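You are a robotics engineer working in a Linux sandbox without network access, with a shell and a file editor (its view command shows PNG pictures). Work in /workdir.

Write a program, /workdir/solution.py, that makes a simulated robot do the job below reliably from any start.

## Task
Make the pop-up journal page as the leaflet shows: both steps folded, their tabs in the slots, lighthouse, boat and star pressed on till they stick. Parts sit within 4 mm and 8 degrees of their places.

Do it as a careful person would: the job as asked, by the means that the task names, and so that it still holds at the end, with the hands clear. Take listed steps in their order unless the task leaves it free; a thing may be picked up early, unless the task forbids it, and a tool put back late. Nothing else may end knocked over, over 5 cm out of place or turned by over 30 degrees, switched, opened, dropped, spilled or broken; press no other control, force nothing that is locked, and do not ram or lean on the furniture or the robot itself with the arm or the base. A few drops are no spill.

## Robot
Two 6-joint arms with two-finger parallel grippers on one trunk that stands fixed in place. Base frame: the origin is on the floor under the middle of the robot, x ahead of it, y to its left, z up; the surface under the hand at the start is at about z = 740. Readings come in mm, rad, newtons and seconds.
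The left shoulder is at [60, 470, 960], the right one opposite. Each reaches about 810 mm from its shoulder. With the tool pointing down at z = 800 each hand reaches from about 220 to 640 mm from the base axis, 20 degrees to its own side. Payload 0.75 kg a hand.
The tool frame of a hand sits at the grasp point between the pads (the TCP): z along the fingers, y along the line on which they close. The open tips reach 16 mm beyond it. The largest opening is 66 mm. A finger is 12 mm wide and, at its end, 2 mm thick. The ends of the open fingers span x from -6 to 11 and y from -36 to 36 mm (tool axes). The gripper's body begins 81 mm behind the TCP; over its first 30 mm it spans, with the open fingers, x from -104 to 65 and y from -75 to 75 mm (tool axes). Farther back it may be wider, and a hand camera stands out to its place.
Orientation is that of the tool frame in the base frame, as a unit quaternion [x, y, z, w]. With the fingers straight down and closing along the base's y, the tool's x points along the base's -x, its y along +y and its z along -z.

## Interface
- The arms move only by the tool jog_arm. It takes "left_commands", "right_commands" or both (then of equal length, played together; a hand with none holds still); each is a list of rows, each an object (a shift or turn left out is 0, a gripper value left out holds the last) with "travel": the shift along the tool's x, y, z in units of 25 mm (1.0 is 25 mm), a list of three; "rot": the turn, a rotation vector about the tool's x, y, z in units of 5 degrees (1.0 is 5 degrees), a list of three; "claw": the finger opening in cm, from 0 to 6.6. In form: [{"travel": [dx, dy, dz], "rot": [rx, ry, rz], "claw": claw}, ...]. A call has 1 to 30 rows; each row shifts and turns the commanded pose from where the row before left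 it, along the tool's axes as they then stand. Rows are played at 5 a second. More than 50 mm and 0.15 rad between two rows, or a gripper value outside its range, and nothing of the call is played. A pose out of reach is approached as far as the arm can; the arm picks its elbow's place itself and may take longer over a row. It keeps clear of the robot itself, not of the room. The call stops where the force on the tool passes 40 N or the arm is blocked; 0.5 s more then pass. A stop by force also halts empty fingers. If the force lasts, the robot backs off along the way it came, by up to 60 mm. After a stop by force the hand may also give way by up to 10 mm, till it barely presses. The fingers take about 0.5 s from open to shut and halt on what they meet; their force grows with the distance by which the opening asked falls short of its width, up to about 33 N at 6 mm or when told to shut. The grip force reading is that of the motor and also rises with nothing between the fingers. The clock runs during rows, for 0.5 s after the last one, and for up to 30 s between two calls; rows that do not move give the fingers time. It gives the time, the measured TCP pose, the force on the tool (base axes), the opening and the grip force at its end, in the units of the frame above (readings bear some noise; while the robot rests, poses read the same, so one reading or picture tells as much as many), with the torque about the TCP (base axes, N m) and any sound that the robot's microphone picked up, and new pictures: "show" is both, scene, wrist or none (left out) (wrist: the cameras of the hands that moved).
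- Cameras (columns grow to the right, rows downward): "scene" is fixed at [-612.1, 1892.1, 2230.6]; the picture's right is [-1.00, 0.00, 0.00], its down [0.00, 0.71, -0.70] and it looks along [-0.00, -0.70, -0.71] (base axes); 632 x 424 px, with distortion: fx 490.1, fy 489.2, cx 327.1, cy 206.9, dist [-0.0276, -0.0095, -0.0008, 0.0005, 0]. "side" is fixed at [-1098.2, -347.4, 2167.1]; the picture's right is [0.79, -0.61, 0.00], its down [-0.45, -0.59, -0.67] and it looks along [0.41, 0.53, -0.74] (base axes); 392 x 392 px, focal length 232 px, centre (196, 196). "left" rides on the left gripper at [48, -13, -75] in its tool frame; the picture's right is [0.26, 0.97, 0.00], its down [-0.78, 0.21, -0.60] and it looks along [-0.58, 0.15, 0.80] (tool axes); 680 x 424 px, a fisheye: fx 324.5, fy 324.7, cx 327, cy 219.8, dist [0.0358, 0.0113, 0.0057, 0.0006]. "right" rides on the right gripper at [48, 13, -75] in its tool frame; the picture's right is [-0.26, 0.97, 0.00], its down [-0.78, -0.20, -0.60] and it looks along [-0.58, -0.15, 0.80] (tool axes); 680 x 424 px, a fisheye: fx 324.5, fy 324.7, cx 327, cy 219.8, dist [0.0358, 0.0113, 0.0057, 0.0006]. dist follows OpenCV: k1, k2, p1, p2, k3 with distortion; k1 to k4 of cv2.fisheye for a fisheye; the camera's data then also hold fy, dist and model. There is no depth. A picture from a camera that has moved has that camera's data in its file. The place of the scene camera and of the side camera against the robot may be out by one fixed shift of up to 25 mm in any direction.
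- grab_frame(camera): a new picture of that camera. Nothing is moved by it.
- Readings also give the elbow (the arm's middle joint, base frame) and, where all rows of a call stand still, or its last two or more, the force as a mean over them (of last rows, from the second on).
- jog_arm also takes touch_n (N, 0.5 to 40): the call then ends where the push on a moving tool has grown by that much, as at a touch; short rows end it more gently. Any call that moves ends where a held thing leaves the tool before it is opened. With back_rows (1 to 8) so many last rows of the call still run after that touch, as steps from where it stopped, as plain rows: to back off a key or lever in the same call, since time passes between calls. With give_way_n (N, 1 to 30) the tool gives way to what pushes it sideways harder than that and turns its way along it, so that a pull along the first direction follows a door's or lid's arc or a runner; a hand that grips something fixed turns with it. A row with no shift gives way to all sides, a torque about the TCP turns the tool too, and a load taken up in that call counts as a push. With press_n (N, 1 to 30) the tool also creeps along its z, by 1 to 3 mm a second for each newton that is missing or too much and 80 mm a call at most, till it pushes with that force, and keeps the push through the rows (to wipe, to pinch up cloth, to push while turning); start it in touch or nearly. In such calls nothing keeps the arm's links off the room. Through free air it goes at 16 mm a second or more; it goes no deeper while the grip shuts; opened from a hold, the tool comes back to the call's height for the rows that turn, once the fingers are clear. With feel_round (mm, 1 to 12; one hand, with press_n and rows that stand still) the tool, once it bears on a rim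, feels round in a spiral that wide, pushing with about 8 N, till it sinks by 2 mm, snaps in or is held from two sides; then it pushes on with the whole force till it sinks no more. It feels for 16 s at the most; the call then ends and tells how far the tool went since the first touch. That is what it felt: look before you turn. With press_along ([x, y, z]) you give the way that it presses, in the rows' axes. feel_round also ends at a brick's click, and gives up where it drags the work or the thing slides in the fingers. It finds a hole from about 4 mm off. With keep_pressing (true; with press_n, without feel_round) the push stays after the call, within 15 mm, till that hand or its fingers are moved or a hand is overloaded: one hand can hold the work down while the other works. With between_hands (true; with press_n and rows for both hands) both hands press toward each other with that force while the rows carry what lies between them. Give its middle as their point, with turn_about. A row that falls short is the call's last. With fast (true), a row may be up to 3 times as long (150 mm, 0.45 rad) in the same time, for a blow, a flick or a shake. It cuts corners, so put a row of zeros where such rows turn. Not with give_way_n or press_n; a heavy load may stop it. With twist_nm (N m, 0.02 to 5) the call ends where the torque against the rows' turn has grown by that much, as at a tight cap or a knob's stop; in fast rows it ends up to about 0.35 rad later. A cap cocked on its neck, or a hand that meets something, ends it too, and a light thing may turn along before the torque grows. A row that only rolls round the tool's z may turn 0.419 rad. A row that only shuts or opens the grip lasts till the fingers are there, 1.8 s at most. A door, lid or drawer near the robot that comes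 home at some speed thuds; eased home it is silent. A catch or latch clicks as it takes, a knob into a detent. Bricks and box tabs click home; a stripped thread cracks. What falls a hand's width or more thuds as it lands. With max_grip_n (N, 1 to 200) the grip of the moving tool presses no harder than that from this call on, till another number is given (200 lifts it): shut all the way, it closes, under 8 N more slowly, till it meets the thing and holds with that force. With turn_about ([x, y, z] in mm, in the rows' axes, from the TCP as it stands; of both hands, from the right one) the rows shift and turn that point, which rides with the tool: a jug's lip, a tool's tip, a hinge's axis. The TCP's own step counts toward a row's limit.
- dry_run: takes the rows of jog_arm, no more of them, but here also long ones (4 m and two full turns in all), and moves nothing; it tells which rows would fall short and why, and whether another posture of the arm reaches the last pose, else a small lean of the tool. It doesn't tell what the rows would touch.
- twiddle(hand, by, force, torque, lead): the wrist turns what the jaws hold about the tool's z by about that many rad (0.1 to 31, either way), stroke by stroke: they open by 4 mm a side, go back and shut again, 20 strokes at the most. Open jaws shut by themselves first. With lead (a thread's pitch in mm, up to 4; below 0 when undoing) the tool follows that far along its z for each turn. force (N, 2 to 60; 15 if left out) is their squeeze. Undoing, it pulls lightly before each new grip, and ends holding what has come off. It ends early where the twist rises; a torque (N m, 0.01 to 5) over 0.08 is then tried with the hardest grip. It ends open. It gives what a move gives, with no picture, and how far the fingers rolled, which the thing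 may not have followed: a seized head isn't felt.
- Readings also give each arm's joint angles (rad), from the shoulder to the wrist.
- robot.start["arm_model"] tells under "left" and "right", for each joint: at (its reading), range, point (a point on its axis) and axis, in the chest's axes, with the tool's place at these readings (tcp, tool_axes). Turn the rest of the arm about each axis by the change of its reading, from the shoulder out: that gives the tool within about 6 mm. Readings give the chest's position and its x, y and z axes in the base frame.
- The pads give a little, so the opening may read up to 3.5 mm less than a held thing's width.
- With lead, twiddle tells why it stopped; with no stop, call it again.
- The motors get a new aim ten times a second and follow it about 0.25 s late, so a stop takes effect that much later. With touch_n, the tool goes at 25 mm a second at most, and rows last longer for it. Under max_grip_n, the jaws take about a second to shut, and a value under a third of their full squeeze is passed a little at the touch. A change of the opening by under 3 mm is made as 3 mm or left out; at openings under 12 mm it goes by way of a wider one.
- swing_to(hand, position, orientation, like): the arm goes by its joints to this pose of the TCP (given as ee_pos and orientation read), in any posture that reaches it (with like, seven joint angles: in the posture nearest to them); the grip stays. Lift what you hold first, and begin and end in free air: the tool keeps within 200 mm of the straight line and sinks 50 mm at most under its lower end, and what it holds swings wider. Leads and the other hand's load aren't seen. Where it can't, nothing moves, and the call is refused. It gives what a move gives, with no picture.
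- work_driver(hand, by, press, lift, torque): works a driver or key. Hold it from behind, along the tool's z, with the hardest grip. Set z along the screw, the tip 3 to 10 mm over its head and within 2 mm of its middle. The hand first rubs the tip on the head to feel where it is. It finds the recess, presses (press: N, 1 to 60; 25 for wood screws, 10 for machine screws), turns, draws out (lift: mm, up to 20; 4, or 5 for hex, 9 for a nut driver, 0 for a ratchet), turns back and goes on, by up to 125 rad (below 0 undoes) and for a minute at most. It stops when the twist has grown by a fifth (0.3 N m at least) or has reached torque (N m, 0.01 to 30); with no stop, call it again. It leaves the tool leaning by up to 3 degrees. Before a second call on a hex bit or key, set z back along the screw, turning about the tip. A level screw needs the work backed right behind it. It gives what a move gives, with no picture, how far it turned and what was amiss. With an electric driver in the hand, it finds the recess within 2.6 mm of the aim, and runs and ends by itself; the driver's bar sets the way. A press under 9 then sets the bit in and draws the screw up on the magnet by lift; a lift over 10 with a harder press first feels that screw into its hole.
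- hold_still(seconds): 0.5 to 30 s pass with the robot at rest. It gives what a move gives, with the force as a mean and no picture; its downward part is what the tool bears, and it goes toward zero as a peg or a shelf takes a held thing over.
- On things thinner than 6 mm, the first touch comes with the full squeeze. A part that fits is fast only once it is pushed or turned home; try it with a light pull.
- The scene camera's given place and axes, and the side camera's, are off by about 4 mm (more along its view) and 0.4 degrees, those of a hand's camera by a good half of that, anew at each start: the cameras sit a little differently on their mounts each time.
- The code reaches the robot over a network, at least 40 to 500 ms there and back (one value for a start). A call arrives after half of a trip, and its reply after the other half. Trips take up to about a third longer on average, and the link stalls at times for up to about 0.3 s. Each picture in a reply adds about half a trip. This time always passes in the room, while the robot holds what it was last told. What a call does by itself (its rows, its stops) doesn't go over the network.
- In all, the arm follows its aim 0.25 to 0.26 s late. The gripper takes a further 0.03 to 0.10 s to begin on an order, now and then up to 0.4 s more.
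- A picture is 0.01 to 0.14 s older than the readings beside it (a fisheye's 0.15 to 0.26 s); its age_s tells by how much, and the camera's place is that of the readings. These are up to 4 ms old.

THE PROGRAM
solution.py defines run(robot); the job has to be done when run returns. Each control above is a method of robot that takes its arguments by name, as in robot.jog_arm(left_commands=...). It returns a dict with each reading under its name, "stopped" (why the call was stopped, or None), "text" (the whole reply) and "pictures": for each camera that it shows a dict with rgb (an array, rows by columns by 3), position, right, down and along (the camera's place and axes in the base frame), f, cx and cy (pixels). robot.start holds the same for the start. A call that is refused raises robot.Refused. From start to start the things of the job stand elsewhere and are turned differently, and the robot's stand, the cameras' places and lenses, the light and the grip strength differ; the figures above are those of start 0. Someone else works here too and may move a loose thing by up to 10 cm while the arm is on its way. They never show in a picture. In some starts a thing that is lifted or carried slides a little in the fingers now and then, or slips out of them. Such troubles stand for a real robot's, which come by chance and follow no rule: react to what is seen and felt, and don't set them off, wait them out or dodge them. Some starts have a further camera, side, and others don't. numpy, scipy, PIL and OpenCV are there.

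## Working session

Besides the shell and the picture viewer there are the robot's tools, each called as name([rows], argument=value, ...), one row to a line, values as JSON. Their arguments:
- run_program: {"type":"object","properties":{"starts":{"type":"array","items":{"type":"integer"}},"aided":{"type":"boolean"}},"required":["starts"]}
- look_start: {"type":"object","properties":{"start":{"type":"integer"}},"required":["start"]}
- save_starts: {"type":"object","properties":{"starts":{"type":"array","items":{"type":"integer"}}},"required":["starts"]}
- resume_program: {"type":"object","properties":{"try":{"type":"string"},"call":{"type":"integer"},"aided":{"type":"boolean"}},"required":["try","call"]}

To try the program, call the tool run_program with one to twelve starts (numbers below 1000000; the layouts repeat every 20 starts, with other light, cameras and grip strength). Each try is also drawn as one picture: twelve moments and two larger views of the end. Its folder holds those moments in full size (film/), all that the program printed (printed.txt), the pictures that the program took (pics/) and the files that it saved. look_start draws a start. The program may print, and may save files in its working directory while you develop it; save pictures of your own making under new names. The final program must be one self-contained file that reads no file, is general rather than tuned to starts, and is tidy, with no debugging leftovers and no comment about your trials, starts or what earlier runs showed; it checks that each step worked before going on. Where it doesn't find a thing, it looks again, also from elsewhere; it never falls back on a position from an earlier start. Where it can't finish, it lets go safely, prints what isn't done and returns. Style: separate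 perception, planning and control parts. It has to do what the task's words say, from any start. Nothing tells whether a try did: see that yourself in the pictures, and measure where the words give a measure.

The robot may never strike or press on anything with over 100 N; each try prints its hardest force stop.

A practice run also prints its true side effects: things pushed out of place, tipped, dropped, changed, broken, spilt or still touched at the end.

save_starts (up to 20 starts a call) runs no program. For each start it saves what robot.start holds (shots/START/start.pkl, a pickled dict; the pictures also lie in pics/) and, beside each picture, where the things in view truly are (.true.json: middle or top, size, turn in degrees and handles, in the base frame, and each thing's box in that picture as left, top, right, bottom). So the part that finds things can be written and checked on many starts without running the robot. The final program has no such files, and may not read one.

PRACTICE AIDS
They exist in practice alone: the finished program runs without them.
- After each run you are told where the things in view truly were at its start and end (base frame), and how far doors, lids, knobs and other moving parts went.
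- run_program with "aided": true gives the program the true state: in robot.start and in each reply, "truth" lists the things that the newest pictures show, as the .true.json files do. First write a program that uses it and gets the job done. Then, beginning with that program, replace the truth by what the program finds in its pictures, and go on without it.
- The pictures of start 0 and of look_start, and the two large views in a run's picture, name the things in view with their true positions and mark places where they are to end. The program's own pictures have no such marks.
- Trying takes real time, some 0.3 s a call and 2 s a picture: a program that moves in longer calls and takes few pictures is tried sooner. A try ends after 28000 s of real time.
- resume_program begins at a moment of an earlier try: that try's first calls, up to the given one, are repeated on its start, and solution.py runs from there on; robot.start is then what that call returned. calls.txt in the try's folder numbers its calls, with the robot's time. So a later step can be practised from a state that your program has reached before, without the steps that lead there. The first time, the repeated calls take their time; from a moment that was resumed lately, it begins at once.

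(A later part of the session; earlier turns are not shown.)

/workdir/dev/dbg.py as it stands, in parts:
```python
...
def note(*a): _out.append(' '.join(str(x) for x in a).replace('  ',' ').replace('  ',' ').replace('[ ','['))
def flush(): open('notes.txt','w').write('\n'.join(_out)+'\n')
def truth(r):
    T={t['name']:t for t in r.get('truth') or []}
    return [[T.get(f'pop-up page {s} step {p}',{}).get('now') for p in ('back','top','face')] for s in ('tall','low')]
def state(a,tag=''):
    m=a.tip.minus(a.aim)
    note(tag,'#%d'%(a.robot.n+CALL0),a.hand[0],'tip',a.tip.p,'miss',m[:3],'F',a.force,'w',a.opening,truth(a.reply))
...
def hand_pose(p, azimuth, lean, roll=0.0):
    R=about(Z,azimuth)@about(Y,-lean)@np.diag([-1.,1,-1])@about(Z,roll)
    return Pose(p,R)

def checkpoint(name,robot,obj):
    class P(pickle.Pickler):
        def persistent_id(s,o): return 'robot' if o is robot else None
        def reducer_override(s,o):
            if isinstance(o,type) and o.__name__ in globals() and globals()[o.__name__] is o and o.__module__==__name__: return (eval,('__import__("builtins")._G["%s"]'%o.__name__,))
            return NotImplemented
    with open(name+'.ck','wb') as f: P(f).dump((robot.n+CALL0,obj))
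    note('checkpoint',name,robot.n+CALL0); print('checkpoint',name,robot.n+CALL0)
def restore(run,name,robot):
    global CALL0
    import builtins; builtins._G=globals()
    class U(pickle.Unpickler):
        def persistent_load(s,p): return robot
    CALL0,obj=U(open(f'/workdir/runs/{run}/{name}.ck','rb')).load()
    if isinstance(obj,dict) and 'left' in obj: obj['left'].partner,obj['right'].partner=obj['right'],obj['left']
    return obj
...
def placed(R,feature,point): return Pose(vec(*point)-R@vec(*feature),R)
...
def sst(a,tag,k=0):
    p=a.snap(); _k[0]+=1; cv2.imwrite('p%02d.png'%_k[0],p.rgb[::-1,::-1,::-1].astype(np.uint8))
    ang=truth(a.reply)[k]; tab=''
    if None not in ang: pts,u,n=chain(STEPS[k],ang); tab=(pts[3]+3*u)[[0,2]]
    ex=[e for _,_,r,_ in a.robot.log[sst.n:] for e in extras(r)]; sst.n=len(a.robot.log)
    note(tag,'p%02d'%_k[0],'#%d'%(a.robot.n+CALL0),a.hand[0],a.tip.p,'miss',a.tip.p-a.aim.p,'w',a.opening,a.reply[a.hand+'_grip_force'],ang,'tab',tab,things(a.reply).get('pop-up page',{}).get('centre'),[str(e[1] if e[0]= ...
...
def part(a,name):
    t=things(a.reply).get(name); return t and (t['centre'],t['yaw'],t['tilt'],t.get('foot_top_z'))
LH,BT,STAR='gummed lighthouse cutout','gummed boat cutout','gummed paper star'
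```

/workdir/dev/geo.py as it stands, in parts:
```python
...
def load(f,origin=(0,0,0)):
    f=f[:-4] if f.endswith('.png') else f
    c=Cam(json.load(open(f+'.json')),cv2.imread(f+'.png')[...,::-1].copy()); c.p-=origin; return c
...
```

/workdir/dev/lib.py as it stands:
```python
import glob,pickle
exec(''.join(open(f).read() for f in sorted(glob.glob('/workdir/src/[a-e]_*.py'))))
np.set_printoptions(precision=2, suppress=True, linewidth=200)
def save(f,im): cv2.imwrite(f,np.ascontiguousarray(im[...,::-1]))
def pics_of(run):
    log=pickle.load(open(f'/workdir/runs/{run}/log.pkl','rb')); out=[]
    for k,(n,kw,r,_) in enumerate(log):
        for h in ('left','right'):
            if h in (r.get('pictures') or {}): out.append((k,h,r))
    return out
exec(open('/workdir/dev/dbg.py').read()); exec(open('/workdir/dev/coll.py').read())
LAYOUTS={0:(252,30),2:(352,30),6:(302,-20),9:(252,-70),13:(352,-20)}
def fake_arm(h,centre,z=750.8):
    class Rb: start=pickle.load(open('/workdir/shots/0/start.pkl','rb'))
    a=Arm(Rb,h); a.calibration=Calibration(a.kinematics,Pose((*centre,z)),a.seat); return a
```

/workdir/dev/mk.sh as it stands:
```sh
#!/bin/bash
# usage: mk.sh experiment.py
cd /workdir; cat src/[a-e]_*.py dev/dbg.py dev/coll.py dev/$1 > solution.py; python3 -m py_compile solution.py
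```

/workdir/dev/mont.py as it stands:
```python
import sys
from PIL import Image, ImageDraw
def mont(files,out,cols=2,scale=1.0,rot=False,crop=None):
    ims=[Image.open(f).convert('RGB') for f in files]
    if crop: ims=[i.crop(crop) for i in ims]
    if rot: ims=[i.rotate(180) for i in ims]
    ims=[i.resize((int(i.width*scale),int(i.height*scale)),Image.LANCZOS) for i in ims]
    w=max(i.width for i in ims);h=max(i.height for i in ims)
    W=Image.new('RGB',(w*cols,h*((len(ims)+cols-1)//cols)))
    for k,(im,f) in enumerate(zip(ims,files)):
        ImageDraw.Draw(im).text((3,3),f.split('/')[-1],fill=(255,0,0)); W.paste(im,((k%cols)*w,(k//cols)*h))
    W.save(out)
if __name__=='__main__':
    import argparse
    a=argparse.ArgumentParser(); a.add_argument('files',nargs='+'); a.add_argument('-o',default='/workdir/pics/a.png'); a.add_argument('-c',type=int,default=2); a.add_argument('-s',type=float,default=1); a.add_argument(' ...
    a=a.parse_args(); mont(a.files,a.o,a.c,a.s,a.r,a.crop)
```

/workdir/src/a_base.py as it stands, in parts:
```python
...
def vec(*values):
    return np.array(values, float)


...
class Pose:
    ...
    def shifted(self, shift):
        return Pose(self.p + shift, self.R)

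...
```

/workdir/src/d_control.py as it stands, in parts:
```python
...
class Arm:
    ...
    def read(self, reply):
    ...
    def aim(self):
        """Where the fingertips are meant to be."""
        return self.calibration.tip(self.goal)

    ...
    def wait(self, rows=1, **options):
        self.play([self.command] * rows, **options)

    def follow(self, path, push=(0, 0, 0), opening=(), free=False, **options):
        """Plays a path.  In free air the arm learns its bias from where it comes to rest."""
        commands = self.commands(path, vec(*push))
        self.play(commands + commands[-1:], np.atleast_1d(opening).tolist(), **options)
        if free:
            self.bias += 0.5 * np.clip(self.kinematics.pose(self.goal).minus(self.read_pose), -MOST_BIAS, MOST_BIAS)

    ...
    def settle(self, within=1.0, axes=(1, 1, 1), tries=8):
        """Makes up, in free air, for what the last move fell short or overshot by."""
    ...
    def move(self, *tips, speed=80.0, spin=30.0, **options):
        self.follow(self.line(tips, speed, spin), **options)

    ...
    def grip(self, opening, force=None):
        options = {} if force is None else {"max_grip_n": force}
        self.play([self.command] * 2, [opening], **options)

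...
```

```bash
cd /workdir && cat > dev/n.sh <<'EOF'
#!/bin/bash
d=$(ls -d /workdir/runs/*/ | tail -1); [ -n "$1" ] && d=/workdir/runs/$1
sed -e 's/, \[0.0, 0.0, 0.0\]\]//' -e 's/ F \[[^]]*\]//' -e 's/\.0\([],]\)/\1/g' $d/notes.txt
EOF
dev/n.sh | sed -e 's/\[87.*tab \[[^]]*\]//'; d=$(ls -d runs/*/ | tail -1); python3 dev/mont.py $d/p02.png $d/p03.png $d/p04.png $d/p08.png $d/p09.png $d/p10.png -c 2 -s 0.8
```

```text
near p01 #378 l [147. 284.6 82.5] miss [-2. 1.2 1.3] w 13.6 0.0  [249, 30, 750] 
  ([401, 251, 779], -90, 0, [778, 780]) [0.4 -0.5 1. ]
before p02 #382 l [149. 262.9 38.2] miss [-0. 0.7 0.2] w 13.6 0.1  [249, 30, 750] 
  ([401, 251, 779], -90, 0, [778, 780]) [2.9 0.2 -2.3]
round p03 #388 l [148.8 242.1 25.4] miss [-0.2 0.2 0.2] w 13.6 0.0  [249, 30, 750] 
  ([401, 251, 779], -90, 0, [778, 780]) [-2.3 -1.3 1.3]
checkpoint round 388
shut p04 #391 l [149.2 241.5 27.1] miss [0.2 -0.3 1.8] w 5.6 3.7  [249, 30, 750] 
  ([401, 251, 780], -90, 0, [778, 782]) [-2.3 1.2 3.5]
arc p05 #394 l [148. 241.1 33.8] miss [-1. -1.1 2.3] w 0.4 25.5  [249, 30, 750] ['stopped in row 4 (left hand): the held thing left the tool; ']
  ([400, 251, 783], -90, 0, [777, 790]) [0.7 -2.6 -0.4]
arc p06 #396 l [146.8 240.5 36.6] miss [-2.2 0.4 -2.7] w 0.4 25.1  [249, 30, 750] 
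  ([398, 250, 785], -90, 8, [778, 793]) [1.5 0.1 -3.9]
arc p07 #398 l [147.3 236.3 47.5] miss [-1.7 0.4 -0.4] w 0.4 23.7  [249, 30, 750] 
  ([399, 248, 789], -91, 30, [774, 804]) [3.3 -0.5 -2.7]
up p08 #401 l [147.9 234.8 77. ] miss [-1.1 -1.1 -0.9] w 0.4 24.7  [249, 30, 750] 
  ([400, 249, 815], -91, 42, [796, 833]) [2. -0.3 -2.3]
over p09 #409 l [-33.3 66.3 61.7] miss [-0.3 -0.8 2. ] w 0.4 24.5  [249, 30, 750] 
  ([219, 84, 797], -90, 52, [774, 819]) [-0.4 0.4 -2.2]
Traceback (most recent call last):
 File "solution.py", line 792, in run
 try: body(robot)
   ~~~~^^^^^^^
 File "solution.py", line 911, in body
 R.swing(hand_pose((-10,-40,60),60,30)); shot(R)
 ~~~~~~~^^^^^^^^^^^^^^^^^^^^^^^^^^^^^^^
 File "solution.py", line 717, in swing
 self.follow(self.sweep(q), free=True, **options)
 ~~~~~~~~~~~^^^^^^^^^^^^^^^^^^^^^^^^^^^^^^^^^^^^^
 File "solution.py", line 690, in follow
 self.play(commands + commands[-1:], np.atleast_1d(opening).tolist(), **options)
 ~~~~~~~~~^^^^^^^^^^^^^^^^^^^^^^^^^^^^^^^^^^^^^^^^^^^^^^^^^^^^^^^^^^^^^^^^^^^^^^
 File "solution.py", line 672, in play
 raise Trouble(f"the {self.hand} arm was stopped: {reason}")
<run_path>.Trouble: the right arm was stopped: row 6 (row 6: the arm would meet the robot's body; short by 6.0 mm and 0.07 rad)
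Traceback (most recent call last):
  File "/workdir/dev/mont.py", line 16, in <module>
    a=a.parse_args(); mont(a.files,a.o,a.c,a.s,a.r,a.crop)
                      ~~~~^^^^^^^^^^^^^^^^^^^^^^^^^^^^^^^^
  File "/workdir/dev/mont.py", line 4, in mont
    ims=[Image.open(f).convert('RGB') for f in files]
         ~~~~~~~~~~^^^
FileNotFoundError: [Errno 2] No such file or directory: 'runs/028_start0//p10.png'
```

View /workdir/pics/a.png

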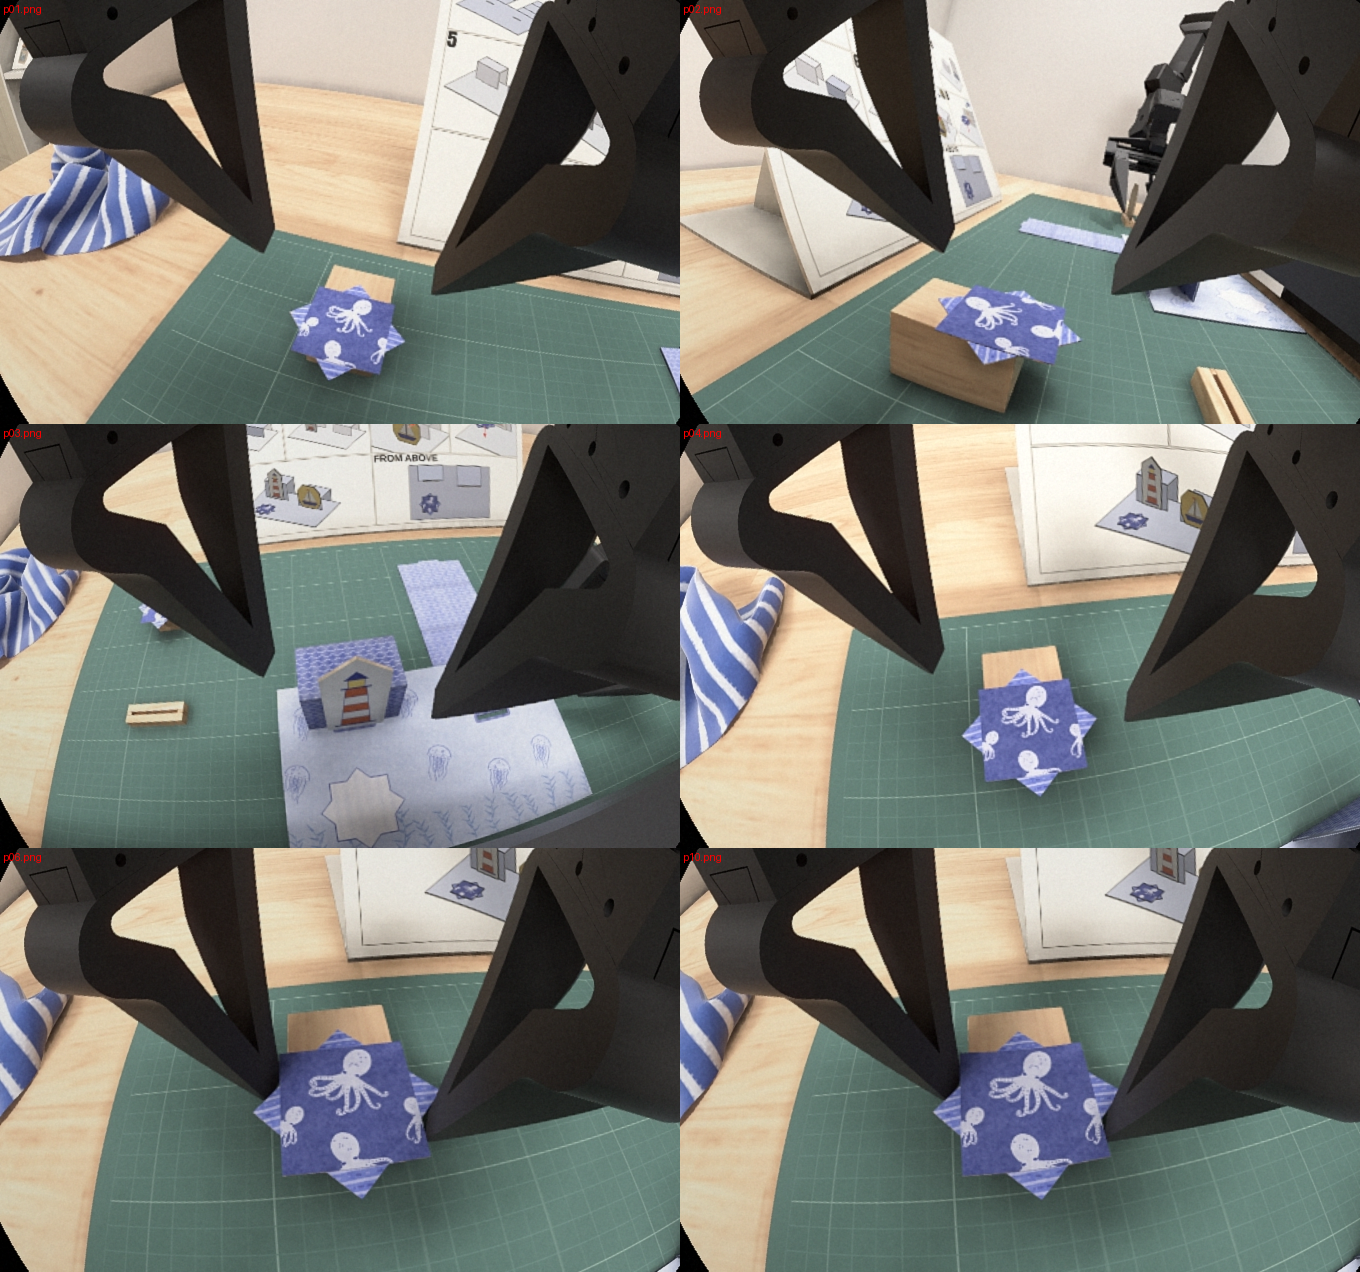

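```bash
cd /workdir && cat > dev/e22.py <<'EOF'
def body(robot):
    arms=restore('028_start0','round',robot); L,R=arms['left'],arms['right']
    def st(tag): sst(L,tag); note('       ',part(L,STAR),L.force)
    def ori(p): return hand_pose((0,0,0),-90,90-p,-90).R
    def way(a): return vec(0,math.cos(math.radians(a)),math.sin(math.radians(a)))
    T=vec(149,250.5,28.3); p=32
    L.grip(0,4); L.wait(6)
    L.move(*[placed(ori(p),(0,0,-9),T+46*(way(a)-Y)) for a in (10,20,32)],speed=15)
    L.grip(0,15); L.move(L.aim.shifted((0,0,30)),speed=30); st('up')
    F=vec(-33,61.5-29,0.5)
    def held(p,a,w=0,z=0): return placed(ori(p),(0,w/2,-8.6),F+58*way(a)+(0,0,z))
    L.move(held(43,48,0,40).shifted((0,150,30)),held(43,48,0,15),free=True); L.settle(); st('over')
    L.move(held(43,45),held(43,40),speed=15); st('touch')
    checkpoint('touch',robot,arms)
    L.move(held(43,38,12),speed=30,opening=12); st('open')
    for a in (28,18,9): L.move(held(43,a,12),speed=15); st('down')
    checkpoint('down',robot,arms)
    def heel(p,w,dy=0,z=0.5): return placed(ori(p),(0,w/2,0),F+(0,52+dy,z))
    for p,w in ((55,20),(70,28),(80,32)): L.move(heel(p,w,(p-43)/8),speed=20,spin=15,opening=w); st('turn')
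    L.move(heel(91,32,6,0.5),speed=20,spin=15); L.follow([L.goal]*3,push=(0,0,-6)); st('pin')
    L.move(L.aim.shifted((0,6,0)),speed=40,opening=44,push=(0,0,-6)); st('peel')
    L.move(L.aim.shifted((0,0,40)),speed=20); st('up')
    checkpoint('laid',robot,arms)
EOF
dev/mk.sh e22.py
```

```text
(no output)
```

resume_program(try="028_start0", call=388, aided=true)

```text
start 0: the program ran to its end; ended at 654 s after 34 calls; force stops 0; side effects: none; picture: runs/029_start0/film.png
truly, at the start (base frame, mm): gummed lighthouse cutout middle [302.0, 250.0, 796.0], turned -90.0 degrees; gummed boat cutout middle [300.0, -190.0, 783.0], turned -90.0 degrees; gummed paper star middle [400.0, 250.0, 779.0], turned -90.0 degrees; pop-up page low step back middle [341.0, -22.0, 750.0], turned to 0.1 degrees (shut 90.0, open 0.0); pop-up page middle [252.0, 30.0, 750.0], turned -90.0 degrees; pop-up page low step top middle [386.0, -22.0, 750.0], turned to 0.0 degrees (shut 90.0, open 0.0); pop-up project board middle [330.0, 30.0, 759.0], turned -90.0 degrees; pop-up page tall step back middle [348.0, 88.0, 750.0], turned to 0.1 degrees (shut 90.0, open 0.0); pop-up page low step face middle [431.0, -22.0, 750.0], turned to 0.0 degrees (shut 90.0, open 0.0); pop-up page tall step top middle [393.0, 88.0, 750.0], turned to 0.0 degrees (shut 90.0, open 0.0); pop-up page tall step face middle [438.0, 88.0, 750.0], turned to 0.0 degrees (shut 90.0, open 0.0); cotton cloth middle [498.0, 569.0, 759.0], its own corners [[570.0, 681.0, 755.0], [473.0, 645.0, 741.0], [364.0, 637.0, 741.0], [544.0, 463.0, 741.0]], 31% lying open; pop-up leaflet middle [613.0, 28.0, 873.0], turned -90.0 degrees
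truly, at the end (base frame, mm): gummed lighthouse cutout middle [280.0, 97.0, 798.0], turned -92.0 degrees; gummed boat cutout middle [301.0, -189.0, 783.0], turned -90.0 degrees; gummed paper star middle [217.0, 105.0, 752.0], turned -94.0 degrees; pop-up page tall step face middle [281.0, 98.0, 777.0], turned to 89.9 degrees (shut 90.0, open 0.0); pop-up page tall step top middle [301.0, 97.0, 802.0], turned to 91.2 degrees (shut 90.0, open 0.0); pop-up page middle [245.0, 41.0, 750.0], turned -92.0 degrees; pop-up page low step back middle [332.0, -14.0, 750.0], turned to 0.2 degrees (shut 90.0, open 0.0); pop-up page tall step back middle [319.0, 96.0, 776.0], turned to 87.5 degrees (shut 90.0, open 0.0); pop-up page low step top middle [377.0, -16.0, 750.0], turned to 0.1 degrees (shut 90.0, open 0.0); pop-up project board middle [331.0, 31.0, 759.0], turned -90.0 degrees; pop-up page low step face middle [422.0, -18.0, 750.0], turned to -0.0 degrees (shut 90.0, open 0.0); pop-up leaflet middle [613.0, 28.0, 873.0], turned -90.0 degrees
truly, parts that move: pop-up page low step back turns from 90 (shut) to 0 (open) degrees: 0.1 at the start, 0.1 to 0.2 on the way, 0.2 at the end; pop-up page low step top turns from 90 (shut) to 0 (open) degrees: 0 at the start, 0 to 0.1 on the way, 0.1 at the end; pop-up page tall step back turns from 90 (shut) to 0 (open) degrees: 0.1 at the start, 0.1 to 87.5 on the way, 87.5 at the end; pop-up page low step face turns from 90 (shut) to 0 (open) degrees: 0 at the start, 0 to 0 on the way, -0 at the end; pop-up page tall step top turns from 90 (shut) to 0 (open) degrees: 0 at the start, 0 to 91.2 on the way, 91.2 at the end; pop-up page tall step face turns from 90 (shut) to 0 (open) degrees: 0 at the start, 0 to 90 on the way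, 89.9 at the end
checkpoint touch 401
checkpoint down 409
checkpoint laid 422
```

```bash
cd /workdir && dev/n.sh | sed -e 's/\[87.*tab \[[^]]*\]//' | cut -c1-200; d=$(ls -d runs/*/ | tail -1); rm pics/a.png; python3 dev/mont.py $(ls $d/p0[2379].png $d/p1[13].png) -c 2 -s 0.8
```

```text
up p01 #394 l [148.4 234.6 76.7] miss [-0.6 -1.2 -1.2] w 0.4 24.6  [249, 30, 750] 
  ([401, 249, 814], -90, 41, [796, 833]) [2.9 -0.6 -1.8]
over p02 #399 l [-32.5 65.6 52.4] miss [0.5 0.6 -0.3] w 0.4 25.4  [249, 30, 750] 
  ([219, 83, 788], -90, 51, [765, 810]) [1.2 -1.5 -2.7]
touch p03 #401 l [-33.4 70.3 31.6] miss [-0.4 -0.4 -0.3] w 0.4 25.4  [249, 30, 750] 
  ([219, 85, 770], -90, 40, [751, 789]) [0.6 -0.7 0.9]
checkpoint touch 401
open p04 #403 l [-34. 65.8 35.2] miss [-1. -2.1 0.5] w 12.4 0.1  [249, 30, 750] 
  ([218, 83, 770], -90, 40, [751, 789]) [-0.2 0.6 -1.6]
down p05 #405 l [-34.3 74.3 25. ] miss [-1.3 0.9 -1.3] w 12.4 0.0  [249, 30, 750] 
  ([218, 90, 765], -90, 26, [751, 778]) [0.6 -0.3 1.1]
down p06 #407 l [-34.2 76.9 19.1] miss [-1.2 -0.4 2.2] w 12.4 0.1  [249, 31, 750] 
  ([217, 91, 762], -91, 16, [751, 772]) [0.6 -1.2 1.9]
down p07 #409 l [-34.3 77.2 18.8] miss [-1.3 -2.2 10.7] w 12.4 0.1  [249, 31, 750] 
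  ([217, 92, 762], -91, 15, [751, 772]) [1. -0.1 1.7]
checkpoint down 409
turn p08 #411 l [-33.6 73.2 19.9] miss [-0.6 -4.6 13.2] w 20.4 0.1  [249, 32, 750] 
  ([218, 91, 762], -91, 9, [751, 773]) [-0.7 0.9 -1.6]
turn p09 #413 l [-33.7 70.3 18.4] miss [-0.7 -4.4 12.6] w 27.6 0.3  [248, 35, 750] 
  ([218, 93, 762], -92, 3, [750, 773]) [-0.3 2.1 0.9]
turn p10 #415 l [-32.4 69. 16.4] miss [0.6 -4.3 12.6] w 32.4 0.1  [248, 37, 750] 
  ([219, 95, 761], -93, 2, [750, 773]) [-0.9 3.7 1.5]
pin p11 #418 l [-33.7 70.3 10.9] miss [-0.7 -4.2 10.2] w 32.4 0.1  [245, 41, 750] 
  ([217, 97, 766], -94, 37, [751, 782]) [-0.5 1.6 1.6]
peel p12 #420 l [-34.7 80.1 9. ] miss [-1.7 -0.4 8.3] w 44.4 0.0  [245, 41, 750] 
  ([217, 105, 752], -94, 0, [751, 752]) [1.6 -3.1 -0.8]
up p13 #422 l [-32.2 74.6 51.6] miss [0.8 -5.9 10.9] w 44.4 0.1  [245, 41, 750] 
  ([217, 105, 752], -94, 0, [751, 752]) [-0.3 0.5 -1.6]
checkpoint laid 422
```

View /workdir/pics/a.png

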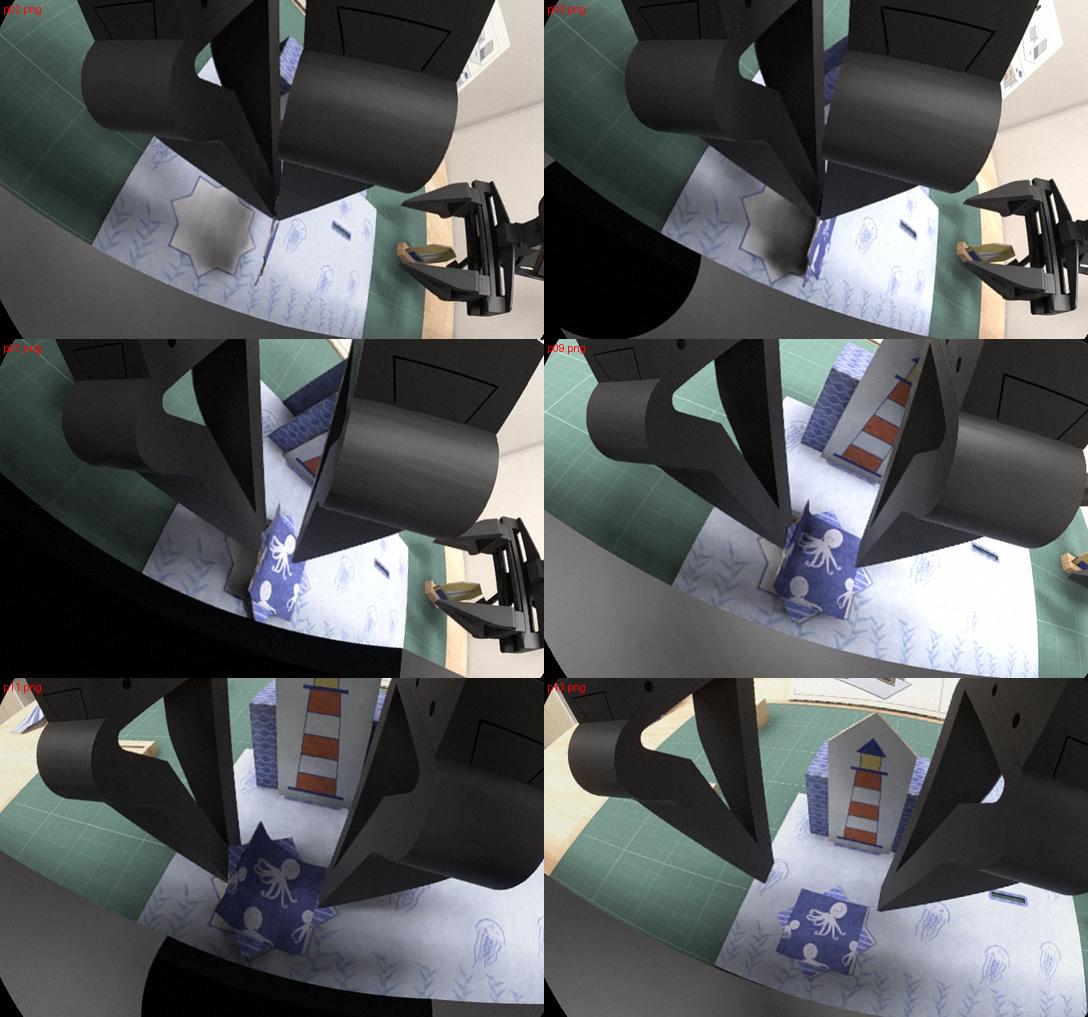

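```bash
cd /workdir && python3 - <<'EOF'
exec(open('/workdir/dev/lib.py').read())
log=pickle.load(open('runs/029_start0/log.pkl','rb'))
for k in (17,18,19,20,21,22):
    n,kw,r,_=log[k]; print(k,len(kw['left_commands']),r['left_ee_pos'],[(a,b) for a,b in r.items() if not a.startswith(('left_','right_','chest')) and a not in('text','truth','pictures')])
print(log[18][2]['text'][:1500]); print(log[20][2]['text'][:900])
EOF
```

```text
17 1 [221.3, 116.1, 787.3] [('stopped', None), ('t', 630.5), ("left joints allow a turn about the tool's z of", [0.0, -0.349])]
18 5 [221.3, 118.5, 781.6] [('stopped', None), ('t', 632.3), ("left joints allow a turn about the tool's z of", [0.0, -0.349])]
19 1 [221.3, 118.7, 781.4] [('stopped', None), ('t', 633.2), ("left joints allow a turn about the tool's z of", [0.0, -0.349])]
20 5 [221.2, 119.0, 781.2] [('stopped', None), ('t', 635.0), ("left joints allow a turn about the tool's z of", [0.0, -0.349])]
21 1 [221.2, 119.1, 781.1] [('stopped', None), ('t', 635.9), ("left joints allow a turn about the tool's z of", [0.0, -0.349])]
22 5 [221.8, 112.8, 784.1] [('stopped', None), ('t', 637.7), ("left joints allow a turn about the tool's z of", [0.524, -0.349])]
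t: 632.3
left_ee_pos: [221.3, 118.5, 781.6]
left_orientation: [0.01, 0.918, -0.397, 0.003]
left_contact_force: [0.6, -1.5, 2.4]
left_torque: [0.06, 0.0, 0.02]
left_grip_width: 12.4
left_grip_force: 0.1
left_joint angles: [0.904, 0.435, 0.0, 2.431, 2.248, 0.621, -1.297]
left_elbow: [172.2, 327.9, 1207.1]
right_ee_pos: [280.8, -88.2, 791.9]
right_orientation: [0.702, -0.607, -0.249, -0.275]
right_contact_force: [-0.5, 0.3, -0.1]
right_torque: [-0.02, 0.03, -0.01]
right_grip_width: 66.0
right_grip_force: 0.1
right_joint angles: [0.829, 0.469, 0.0, 2.178, 1.765, 0.508, -2.522]
right_elbow: [188.0, -331.0, 1200.9]
left joints allow a turn about the tool's z of: [0.0, -0.349]
chest position: [0.0, 0.2, 960.3]
chest axes: [[1.0, 0.0, 0.0], [0.0, 1.0, 0.0], [0.0, 0.0, 1.0]]
t: 635.0
left_ee_pos: [221.2, 119.0, 781.2]
left_orientation: [0.01, 0.918, -0.397, 0.003]
left_contact_force: [1.0, -0.5, 1.0]
left_torque: [0.07, 0.02, -0.02]
left_grip_width: 12.4
left_grip_force: 0.0
left_joint angles: [0.904, 0.435, 0.0, 2.433, 2.248, 0.621, -1.297]
left_elbow: [172.2, 327.9, 1207.1]
right_ee_pos: [280.8, -88.2, 791.9]
right_orientation: [0.702, -0.607, -0.249, -0.275]
right_contact_force: [0.3, 0.1, -1.1]
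right_torque: [-0.02, -0.01, 0.0]
right_grip_width: 66.0
right_grip_force: 0.0
right_joint angles: [0.829, 0.469, 0.0, 2.178, 1.765, 0.508, -2.522]
right_elbow: [188.0, -331.0, 1200.9]
left joints allow a turn about the tool's z of: [0.0, -0.349]
chest position: [0.0, 0.2, 960.3]
chest axes: [[1.0, 0.0, 0.0], [0.0, 1.0, 0.0], [0.0, 0.0, 1.0]]
```

```bash
cd /workdir && d=runs/029_start0; python3 dev/mont.py $d/p06.png $d/p08.png $d/p09.png $d/p10.png $d/p11.png $d/p12.png -c 3 -s 2 --crop 220 160 440 380
```

```text
(no output)
```

View /workdir/pics/a.png

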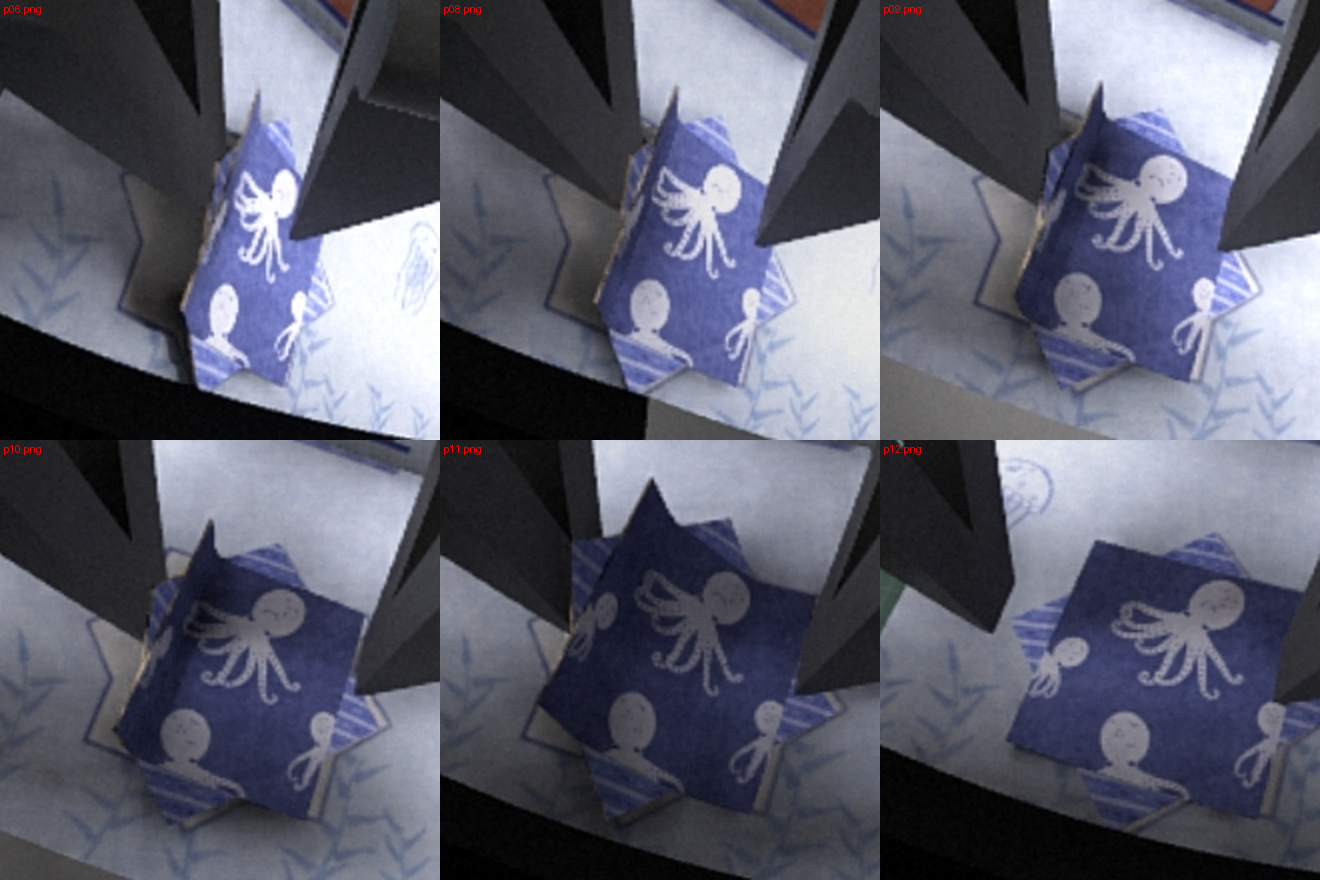

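```bash
cd /workdir && for r in 010 012; do echo == $r; dev/n.sh ${r}_start0 | grep -v look | tr -d '\n' | sed -e 's/ \([a-z(][a-z0-9, ()]*\) p[0-9][0-9] #/\n\1 #/g' -e 's/tip \[[^]]*\]//g' -e 's/ w 66.0//g' -e 's/, \[-*0[.0-9]*, -*0[.0-9]*, -*0[.0-9]*\]\]//g' -e "s/([0-9-]*, '[a-z]*', '[a-z]*')//g" | cut -c1-150 | head -22; echo; done; echo == 013; dev/n.sh 013_start0 | grep -v page | sed -e 's/ p[0-9]* #[0-9]*//' -e 's/tip \[[^]]*\]//g' | cut -c1-120 | head -60
```

```text
== 010
 #19 r  miss [-1.1 0.9 0.1] [0. 0.3 -0.2] [[0.1, 0, 0] #20 r  miss [0.7 -0.2 0. ] [0.2 0.2 -0.1] [[0.1, 0, 0] #21 r  miss [2.4 0.3 1.2] [-0.3 0.1 0.1]
down 26push #29 l  miss [-0.5 -0.8 0.9] [0.1 -0.4 -0.6] [[0, 0, 0]  [209.7 80.9 -0.9]lift p04 #31 l  miss [-0.6 -0.4 0.6] [0.2 0. -0.1] [[0.5, 0.4, 0]
up 47off #49 l  miss [0.4 1. -0.3] [0.1 0.2 0.2] [[0, 0.7, 3.9]  [220.3 83.1 49.7] p14 #50 r  miss [2.4 2.4 1. ] [0.2 0.3 0.3] [[0, 0.7, 3.9]

== 012
hold #51 r  miss [2.9 0.4 0.9] [[0, 0.8, 3.9]down p01 #56 l  miss [2.1 0.5 -0. ] [[0, 0.8, 3.9]  [218. 82.6 -1. ]  116push p02 #58 l  miss [0.2 -0.6 0
over 75 #77 r  miss [3.3 1.8 0.8] [[132.2, 18.5, 7.8](85, 68, 35) p12 #79 l  miss [-3.6 -4.7 31.5] [[117.3, 16, 7.5]  [-4.6 77.1 94.7]  94(70, 55, 28)

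== 013
grab [75.6 12.1 6.9]
round l  miss [-0.2 -0.7 0.1] w 30.0 [[75.6, 12.1, 6.9]
held l  miss [0. 0.8 -1.4] w 0.8 [[75.6, 12.4, 6.5]
checkpoint held 102
[70.4 11.6 20.2] l  miss [-0.1 1. -1.5] w 0.8 [[69.7, 15, 16.7]
[65.3 11.1 33.5] l  miss [1. 0.8 -2. ] w 0.8 [[61.5, 20.5, 26.7]
[60.1 10.5 46.7] l  miss [0.8 0.9 -1.5] w 0.8 [[56.5, 20.2, 39.5]
[55. 10. 60.] l  miss [0.2 0.5 -0.8] w 0.8 [[51.3, 20.5, 52.5]
open l  miss [-0.5 0.3 -1.5] w 50.0 [[61.3, 11.9, 24.8]
out l  miss [0.5 -0.8 -0.6] w 50.0 [[61.3, 11.9, 24.8]
 r  miss [3.7 2.5 0.8] w 66.0 [[61.3, 11.9, 24.8]
5s r  miss [3.8 2.6 0.8] w 66.0 [[61.3, 11.9, 24.8]
grab [61.3 11.9 24.8]
round l  miss [0.8 0.3 0.5] w 29.2 [[61.3, 11.9, 24.8]
held l  miss [1.2 0.2 1.2] w 1.2 [[61.4, 11, 24.7]
[49.7 10.2 48.6] l  miss [0.3 0.2 1.3] w 1.2 [[47.5, 16.1, 43.8]
[38.1 8.4 72.4] l  miss [0.8 0.2 1. ] w 1.2 [[34.1, 17.7, 65.6]
[26.6 6.7 96.2] l  miss [0.4 -0.4 0.4] w 1.2 [[21.5, 17.2, 89.8]
[15. 5. 120.] l  miss [-1. -0.9 0.8] w 1.2 [[9.8, 16.8, 112.9]
open l  miss [-1.4 -0.5 -0.3] w 50.0 [[15.1, 13.5, 86.8]
out l  miss [0.2 -0.1 -0.9] w 50.0 [[49.1, 13.3, 66]
 r  miss [4. 2.7 1. ] w 66.0 [[49.1, 13.3, 66]
5s r  miss [4. 2.8 1. ] w 66.0 [[49.2, 13.3, 66]
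grab [49.2 13.3 66. ]
round l  miss [-0.1 -0.9 1.1] w 28.8 [[45.8, 12.1, 60.3]
held l  miss [0.7 -2.8 2.7] w 1.2 [[47.5, 12.7, 67.7]
[39.4 27.5 64.5] l  miss [0.1 -2.8 2.5] w 1.2 [[41.3, 18, 73.7]
[29.6 41.7 63. ] l  miss [0.8 -2.9 4.7] w 1.2 [[36.3, 22.1, 77.6]
[19.8 55.8 61.5] l  miss [0.2 -3.1 4.1] w 1.2 [[23.4, 43.6, 72.3]
[10. 70. 60.] l  miss [0. -3.1 3.9] w 1.2 [[12.4, 60.7, 68.2]
open l  miss [-0.3 -2.7 3.3] w 50.0 [[28.4, 30.7, 65.3]
out l  miss [-0.4 2.1 -3.1] w 50.0 [[38.1, 30, 60.4]
 r  miss [4.1 2.9 1. ] w 66.0 [[38.1, 30, 60.4]
5s r  miss [4.2 3. 1. ] w 66.0 [[38.1, 30, 60.4]
grab [38.1 30. 60.4]
round l  miss [0.4 -0.4 -0.3] w 29.2 [[38.1, 30, 60.4]
held l  miss [1.5 -0.7 0.2] w 1.2 [[38.4, 29.3, 60.5]
[31.1 52.5 47.8] l  miss [-1.2 -1. 0.5] w 1.2 [[32.2, 53.1, 47.4]
[24.1 75. 35.2] l  miss [1.4 -1. 3.3] w 1.2 [[28.4, 66.7, 40.7]
[17. 97.5 22.6] l  miss [-0.7 -1.2 2.7] w 1.2 [[21.1, 93.5, 24.1]
[10. 120. 10.] l  miss [-0.2 -1.4 -0.1] w 1.2 [[11.1, 120.3, 9.7]
open l  miss [-2.3 -0.4 -3.1] w 50.0 [[25.8, 80, 40.9]
out l  miss [-1.6 1.2 -2. ] w 50.0 [[37.9, 63.9, 42.5]
 r  miss [4.4 3.1 0.9] w 66.0 [[37.9, 63.9, 42.5]
5s r  miss [4.5 3.1 0.9] w 66.0 [[37.9, 63.8, 42.5]
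checkpoint creased 208
```

```bash
cd /workdir && python3 - <<'EOF'
import re
for r in ('010','011','012'):
    print('==',r)
    L=open(f'runs/{r}_start0/notes.txt').read().split('\n')
    for a,b in zip(L,L[1:]):
        if ' l tip' in a and ' p' in a:
            m=re.search(r'^(.*?) p\d+.*miss (\[.*?\]).*w \S+ \[(\[.*?\])',a)
            if m: print(m.group(1),m.group(3),b.strip().split(']')[0]+']', end=' | ')
    print()
EOF
diff runs/011_start0/solution.py runs/012_start0/solution.py | tail -20 | cut -c1-220
```

```text
== 010
above [0.1, 0.0, 0.0] [215.4 81.3 5.5] | down [0.1, 0.0, 0.0] [217. 80.7 -0.9] | push [0.0, 0.0, 0.0] [209.7 80.9 -0.9] | lift [0.5, 0.4, 0.0] [209.4 81.6 0.6] | lift [0.5, 1.7, 1.4] [209.6 81.6 3.7] | lift [0.0, 4.8, 4.8] [208.6 81.7 10.5] | lift [1.5, 6.5, 5.3] [208. 81.8 17. ] | lift [2.5, 8.6, 7.7] [205.9 81.9 24.6] | lift [-0.0, 15.5, 15.5] [200.9 82.1 34.8] | lift [0.0, 0.7, 3.9] [184.9 78.8 38.3] | lift [0.0, 0.7, 3.9] [176.4 79.2 47.6] | off [0.0, 0.7, 3.9] [220.3 83.1 49.7] | 
== 011
above [0.0, 0.7, 3.9] down p02 #60 l tip [214.9 88.5 33.1] | down [0.0, 0.7, 3.9] Traceback (most recent call last):] | 
== 012
down [0.0, 0.8, 3.9] [218. 82.6 -1. ] | push [-0.0, 0.8, 4.6] [209.1 81.5 -0.5] | lift [0.7, 6.4, 9.9] [207.1 81.7 14.3] | (12, 10, 7) [9.4, 10.5, 11.0] [199.9 81.1 41.5] | (25, 19, 11) [23.8, 17.8, 16.7] [172.7 81.1 83.6] | (40, 30, 17) [43.0, 27.3, 14.2] [126.2 80.7 114.1] | (55, 42, 22) [71.5, 24.2, 11.6] [73.8 80.4 117.9] | (70, 55, 28) [100.3, 21.5, 9.7] [26.7 79.6 100. ] | (85, 68, 35) [129.4, 19.7, 8.2] [-3.9 79.1 63.7] | (90, 85, 45) [131.7, 18.9, 7.9] [-4.1 78.9 60.4] | (85, 68, 35) [117.3, 16.0, 7.5] [-4.6 77.1 94.7] | (70, 55, 28) [96.6, 14.4, 7.5] [25.9 76.8 131. ] | (55, 42, 22) [75.6, 12.1, 6.9] [73.4 79.3 150.8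] | (40, 30, 17) [75.6, 12.1, 6.9] [123.1 78.7 144.9] | (25, 19, 11) [75.6, 12.1, 6.9] [171.8 78.3 115.9] | (12, 10, 7) [75.6, 12.1, 6.9] [197. 78.4 74.7] | out [75.6, 12.1, 6.9] [208.8 98.8 113.3] | 
>     def at(x,z,y=82): return placed(RL,(4.9,33,0),(x,y,z))
>     def st(tag): shot(L,tag); note('      ',L.tip.apply((4.9,33,0)),clearance(L.tip,66),hands_apart(L.tip,66,R.tip,66))
>     def on(ang):
>         pts,u,n=chain(TALL,ang); p=pts[3]-0.8*n+(vec(0,0,-6) if sum(ang)<90 else -8*u); return at(p[0],p[2])
>     RR=hand_pose((0,0,0),90,42).R
>     R.move(R.aim.shifted((0,0,15)),speed=15); R.move(placed(RR,(4.9,0,0),(25,-25,10)),free=True); R.move(placed(RR,(4.9,0,0),(25,-25,0)),speed=15); R.follow([R.goal]*3,push=(0,0,-10)); state(R,'hold')
>     L.move(at(216,30),at(216,5),free=True); L.settle()
>     L.move(at(216,-1),speed=10,push=(0,0,-2)); st('down')
>     L.move(at(209,-1),speed=10,push=(-1,0,-1)); st('push')
>     L.move(on((4,5,5)),speed=10,push=(-1.5,0,0)); st('lift')
>     for ang in ((12,10,7),(25,19,11),(40,30,17),(55,42,22),(70,55,28),(85,68,35),(90,85,45)):
>         L.move(on(ang),speed=25,push=(-0.7,0,0)); st(str(ang))
833,835c865,867
<     for ang in ((75,55,35),(60,45,25),(45,35,20),(30,22,12),(15,12,8)):
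<         L.move(fork(TALL,ang,-80,50,40,1),speed=30); st(str(ang))
<     L.move(L.aim.shifted((0,40,25))); st('out'); shot(R)
---
>     for ang in ((85,68,35),(70,55,28),(55,42,22),(40,30,17),(25,19,11),(12,10,7)):
>         L.move(on(ang),speed=30); st(str(ang))
>     L.move(L.aim.shifted((10,20,40))); st('out'); shot(R)
```

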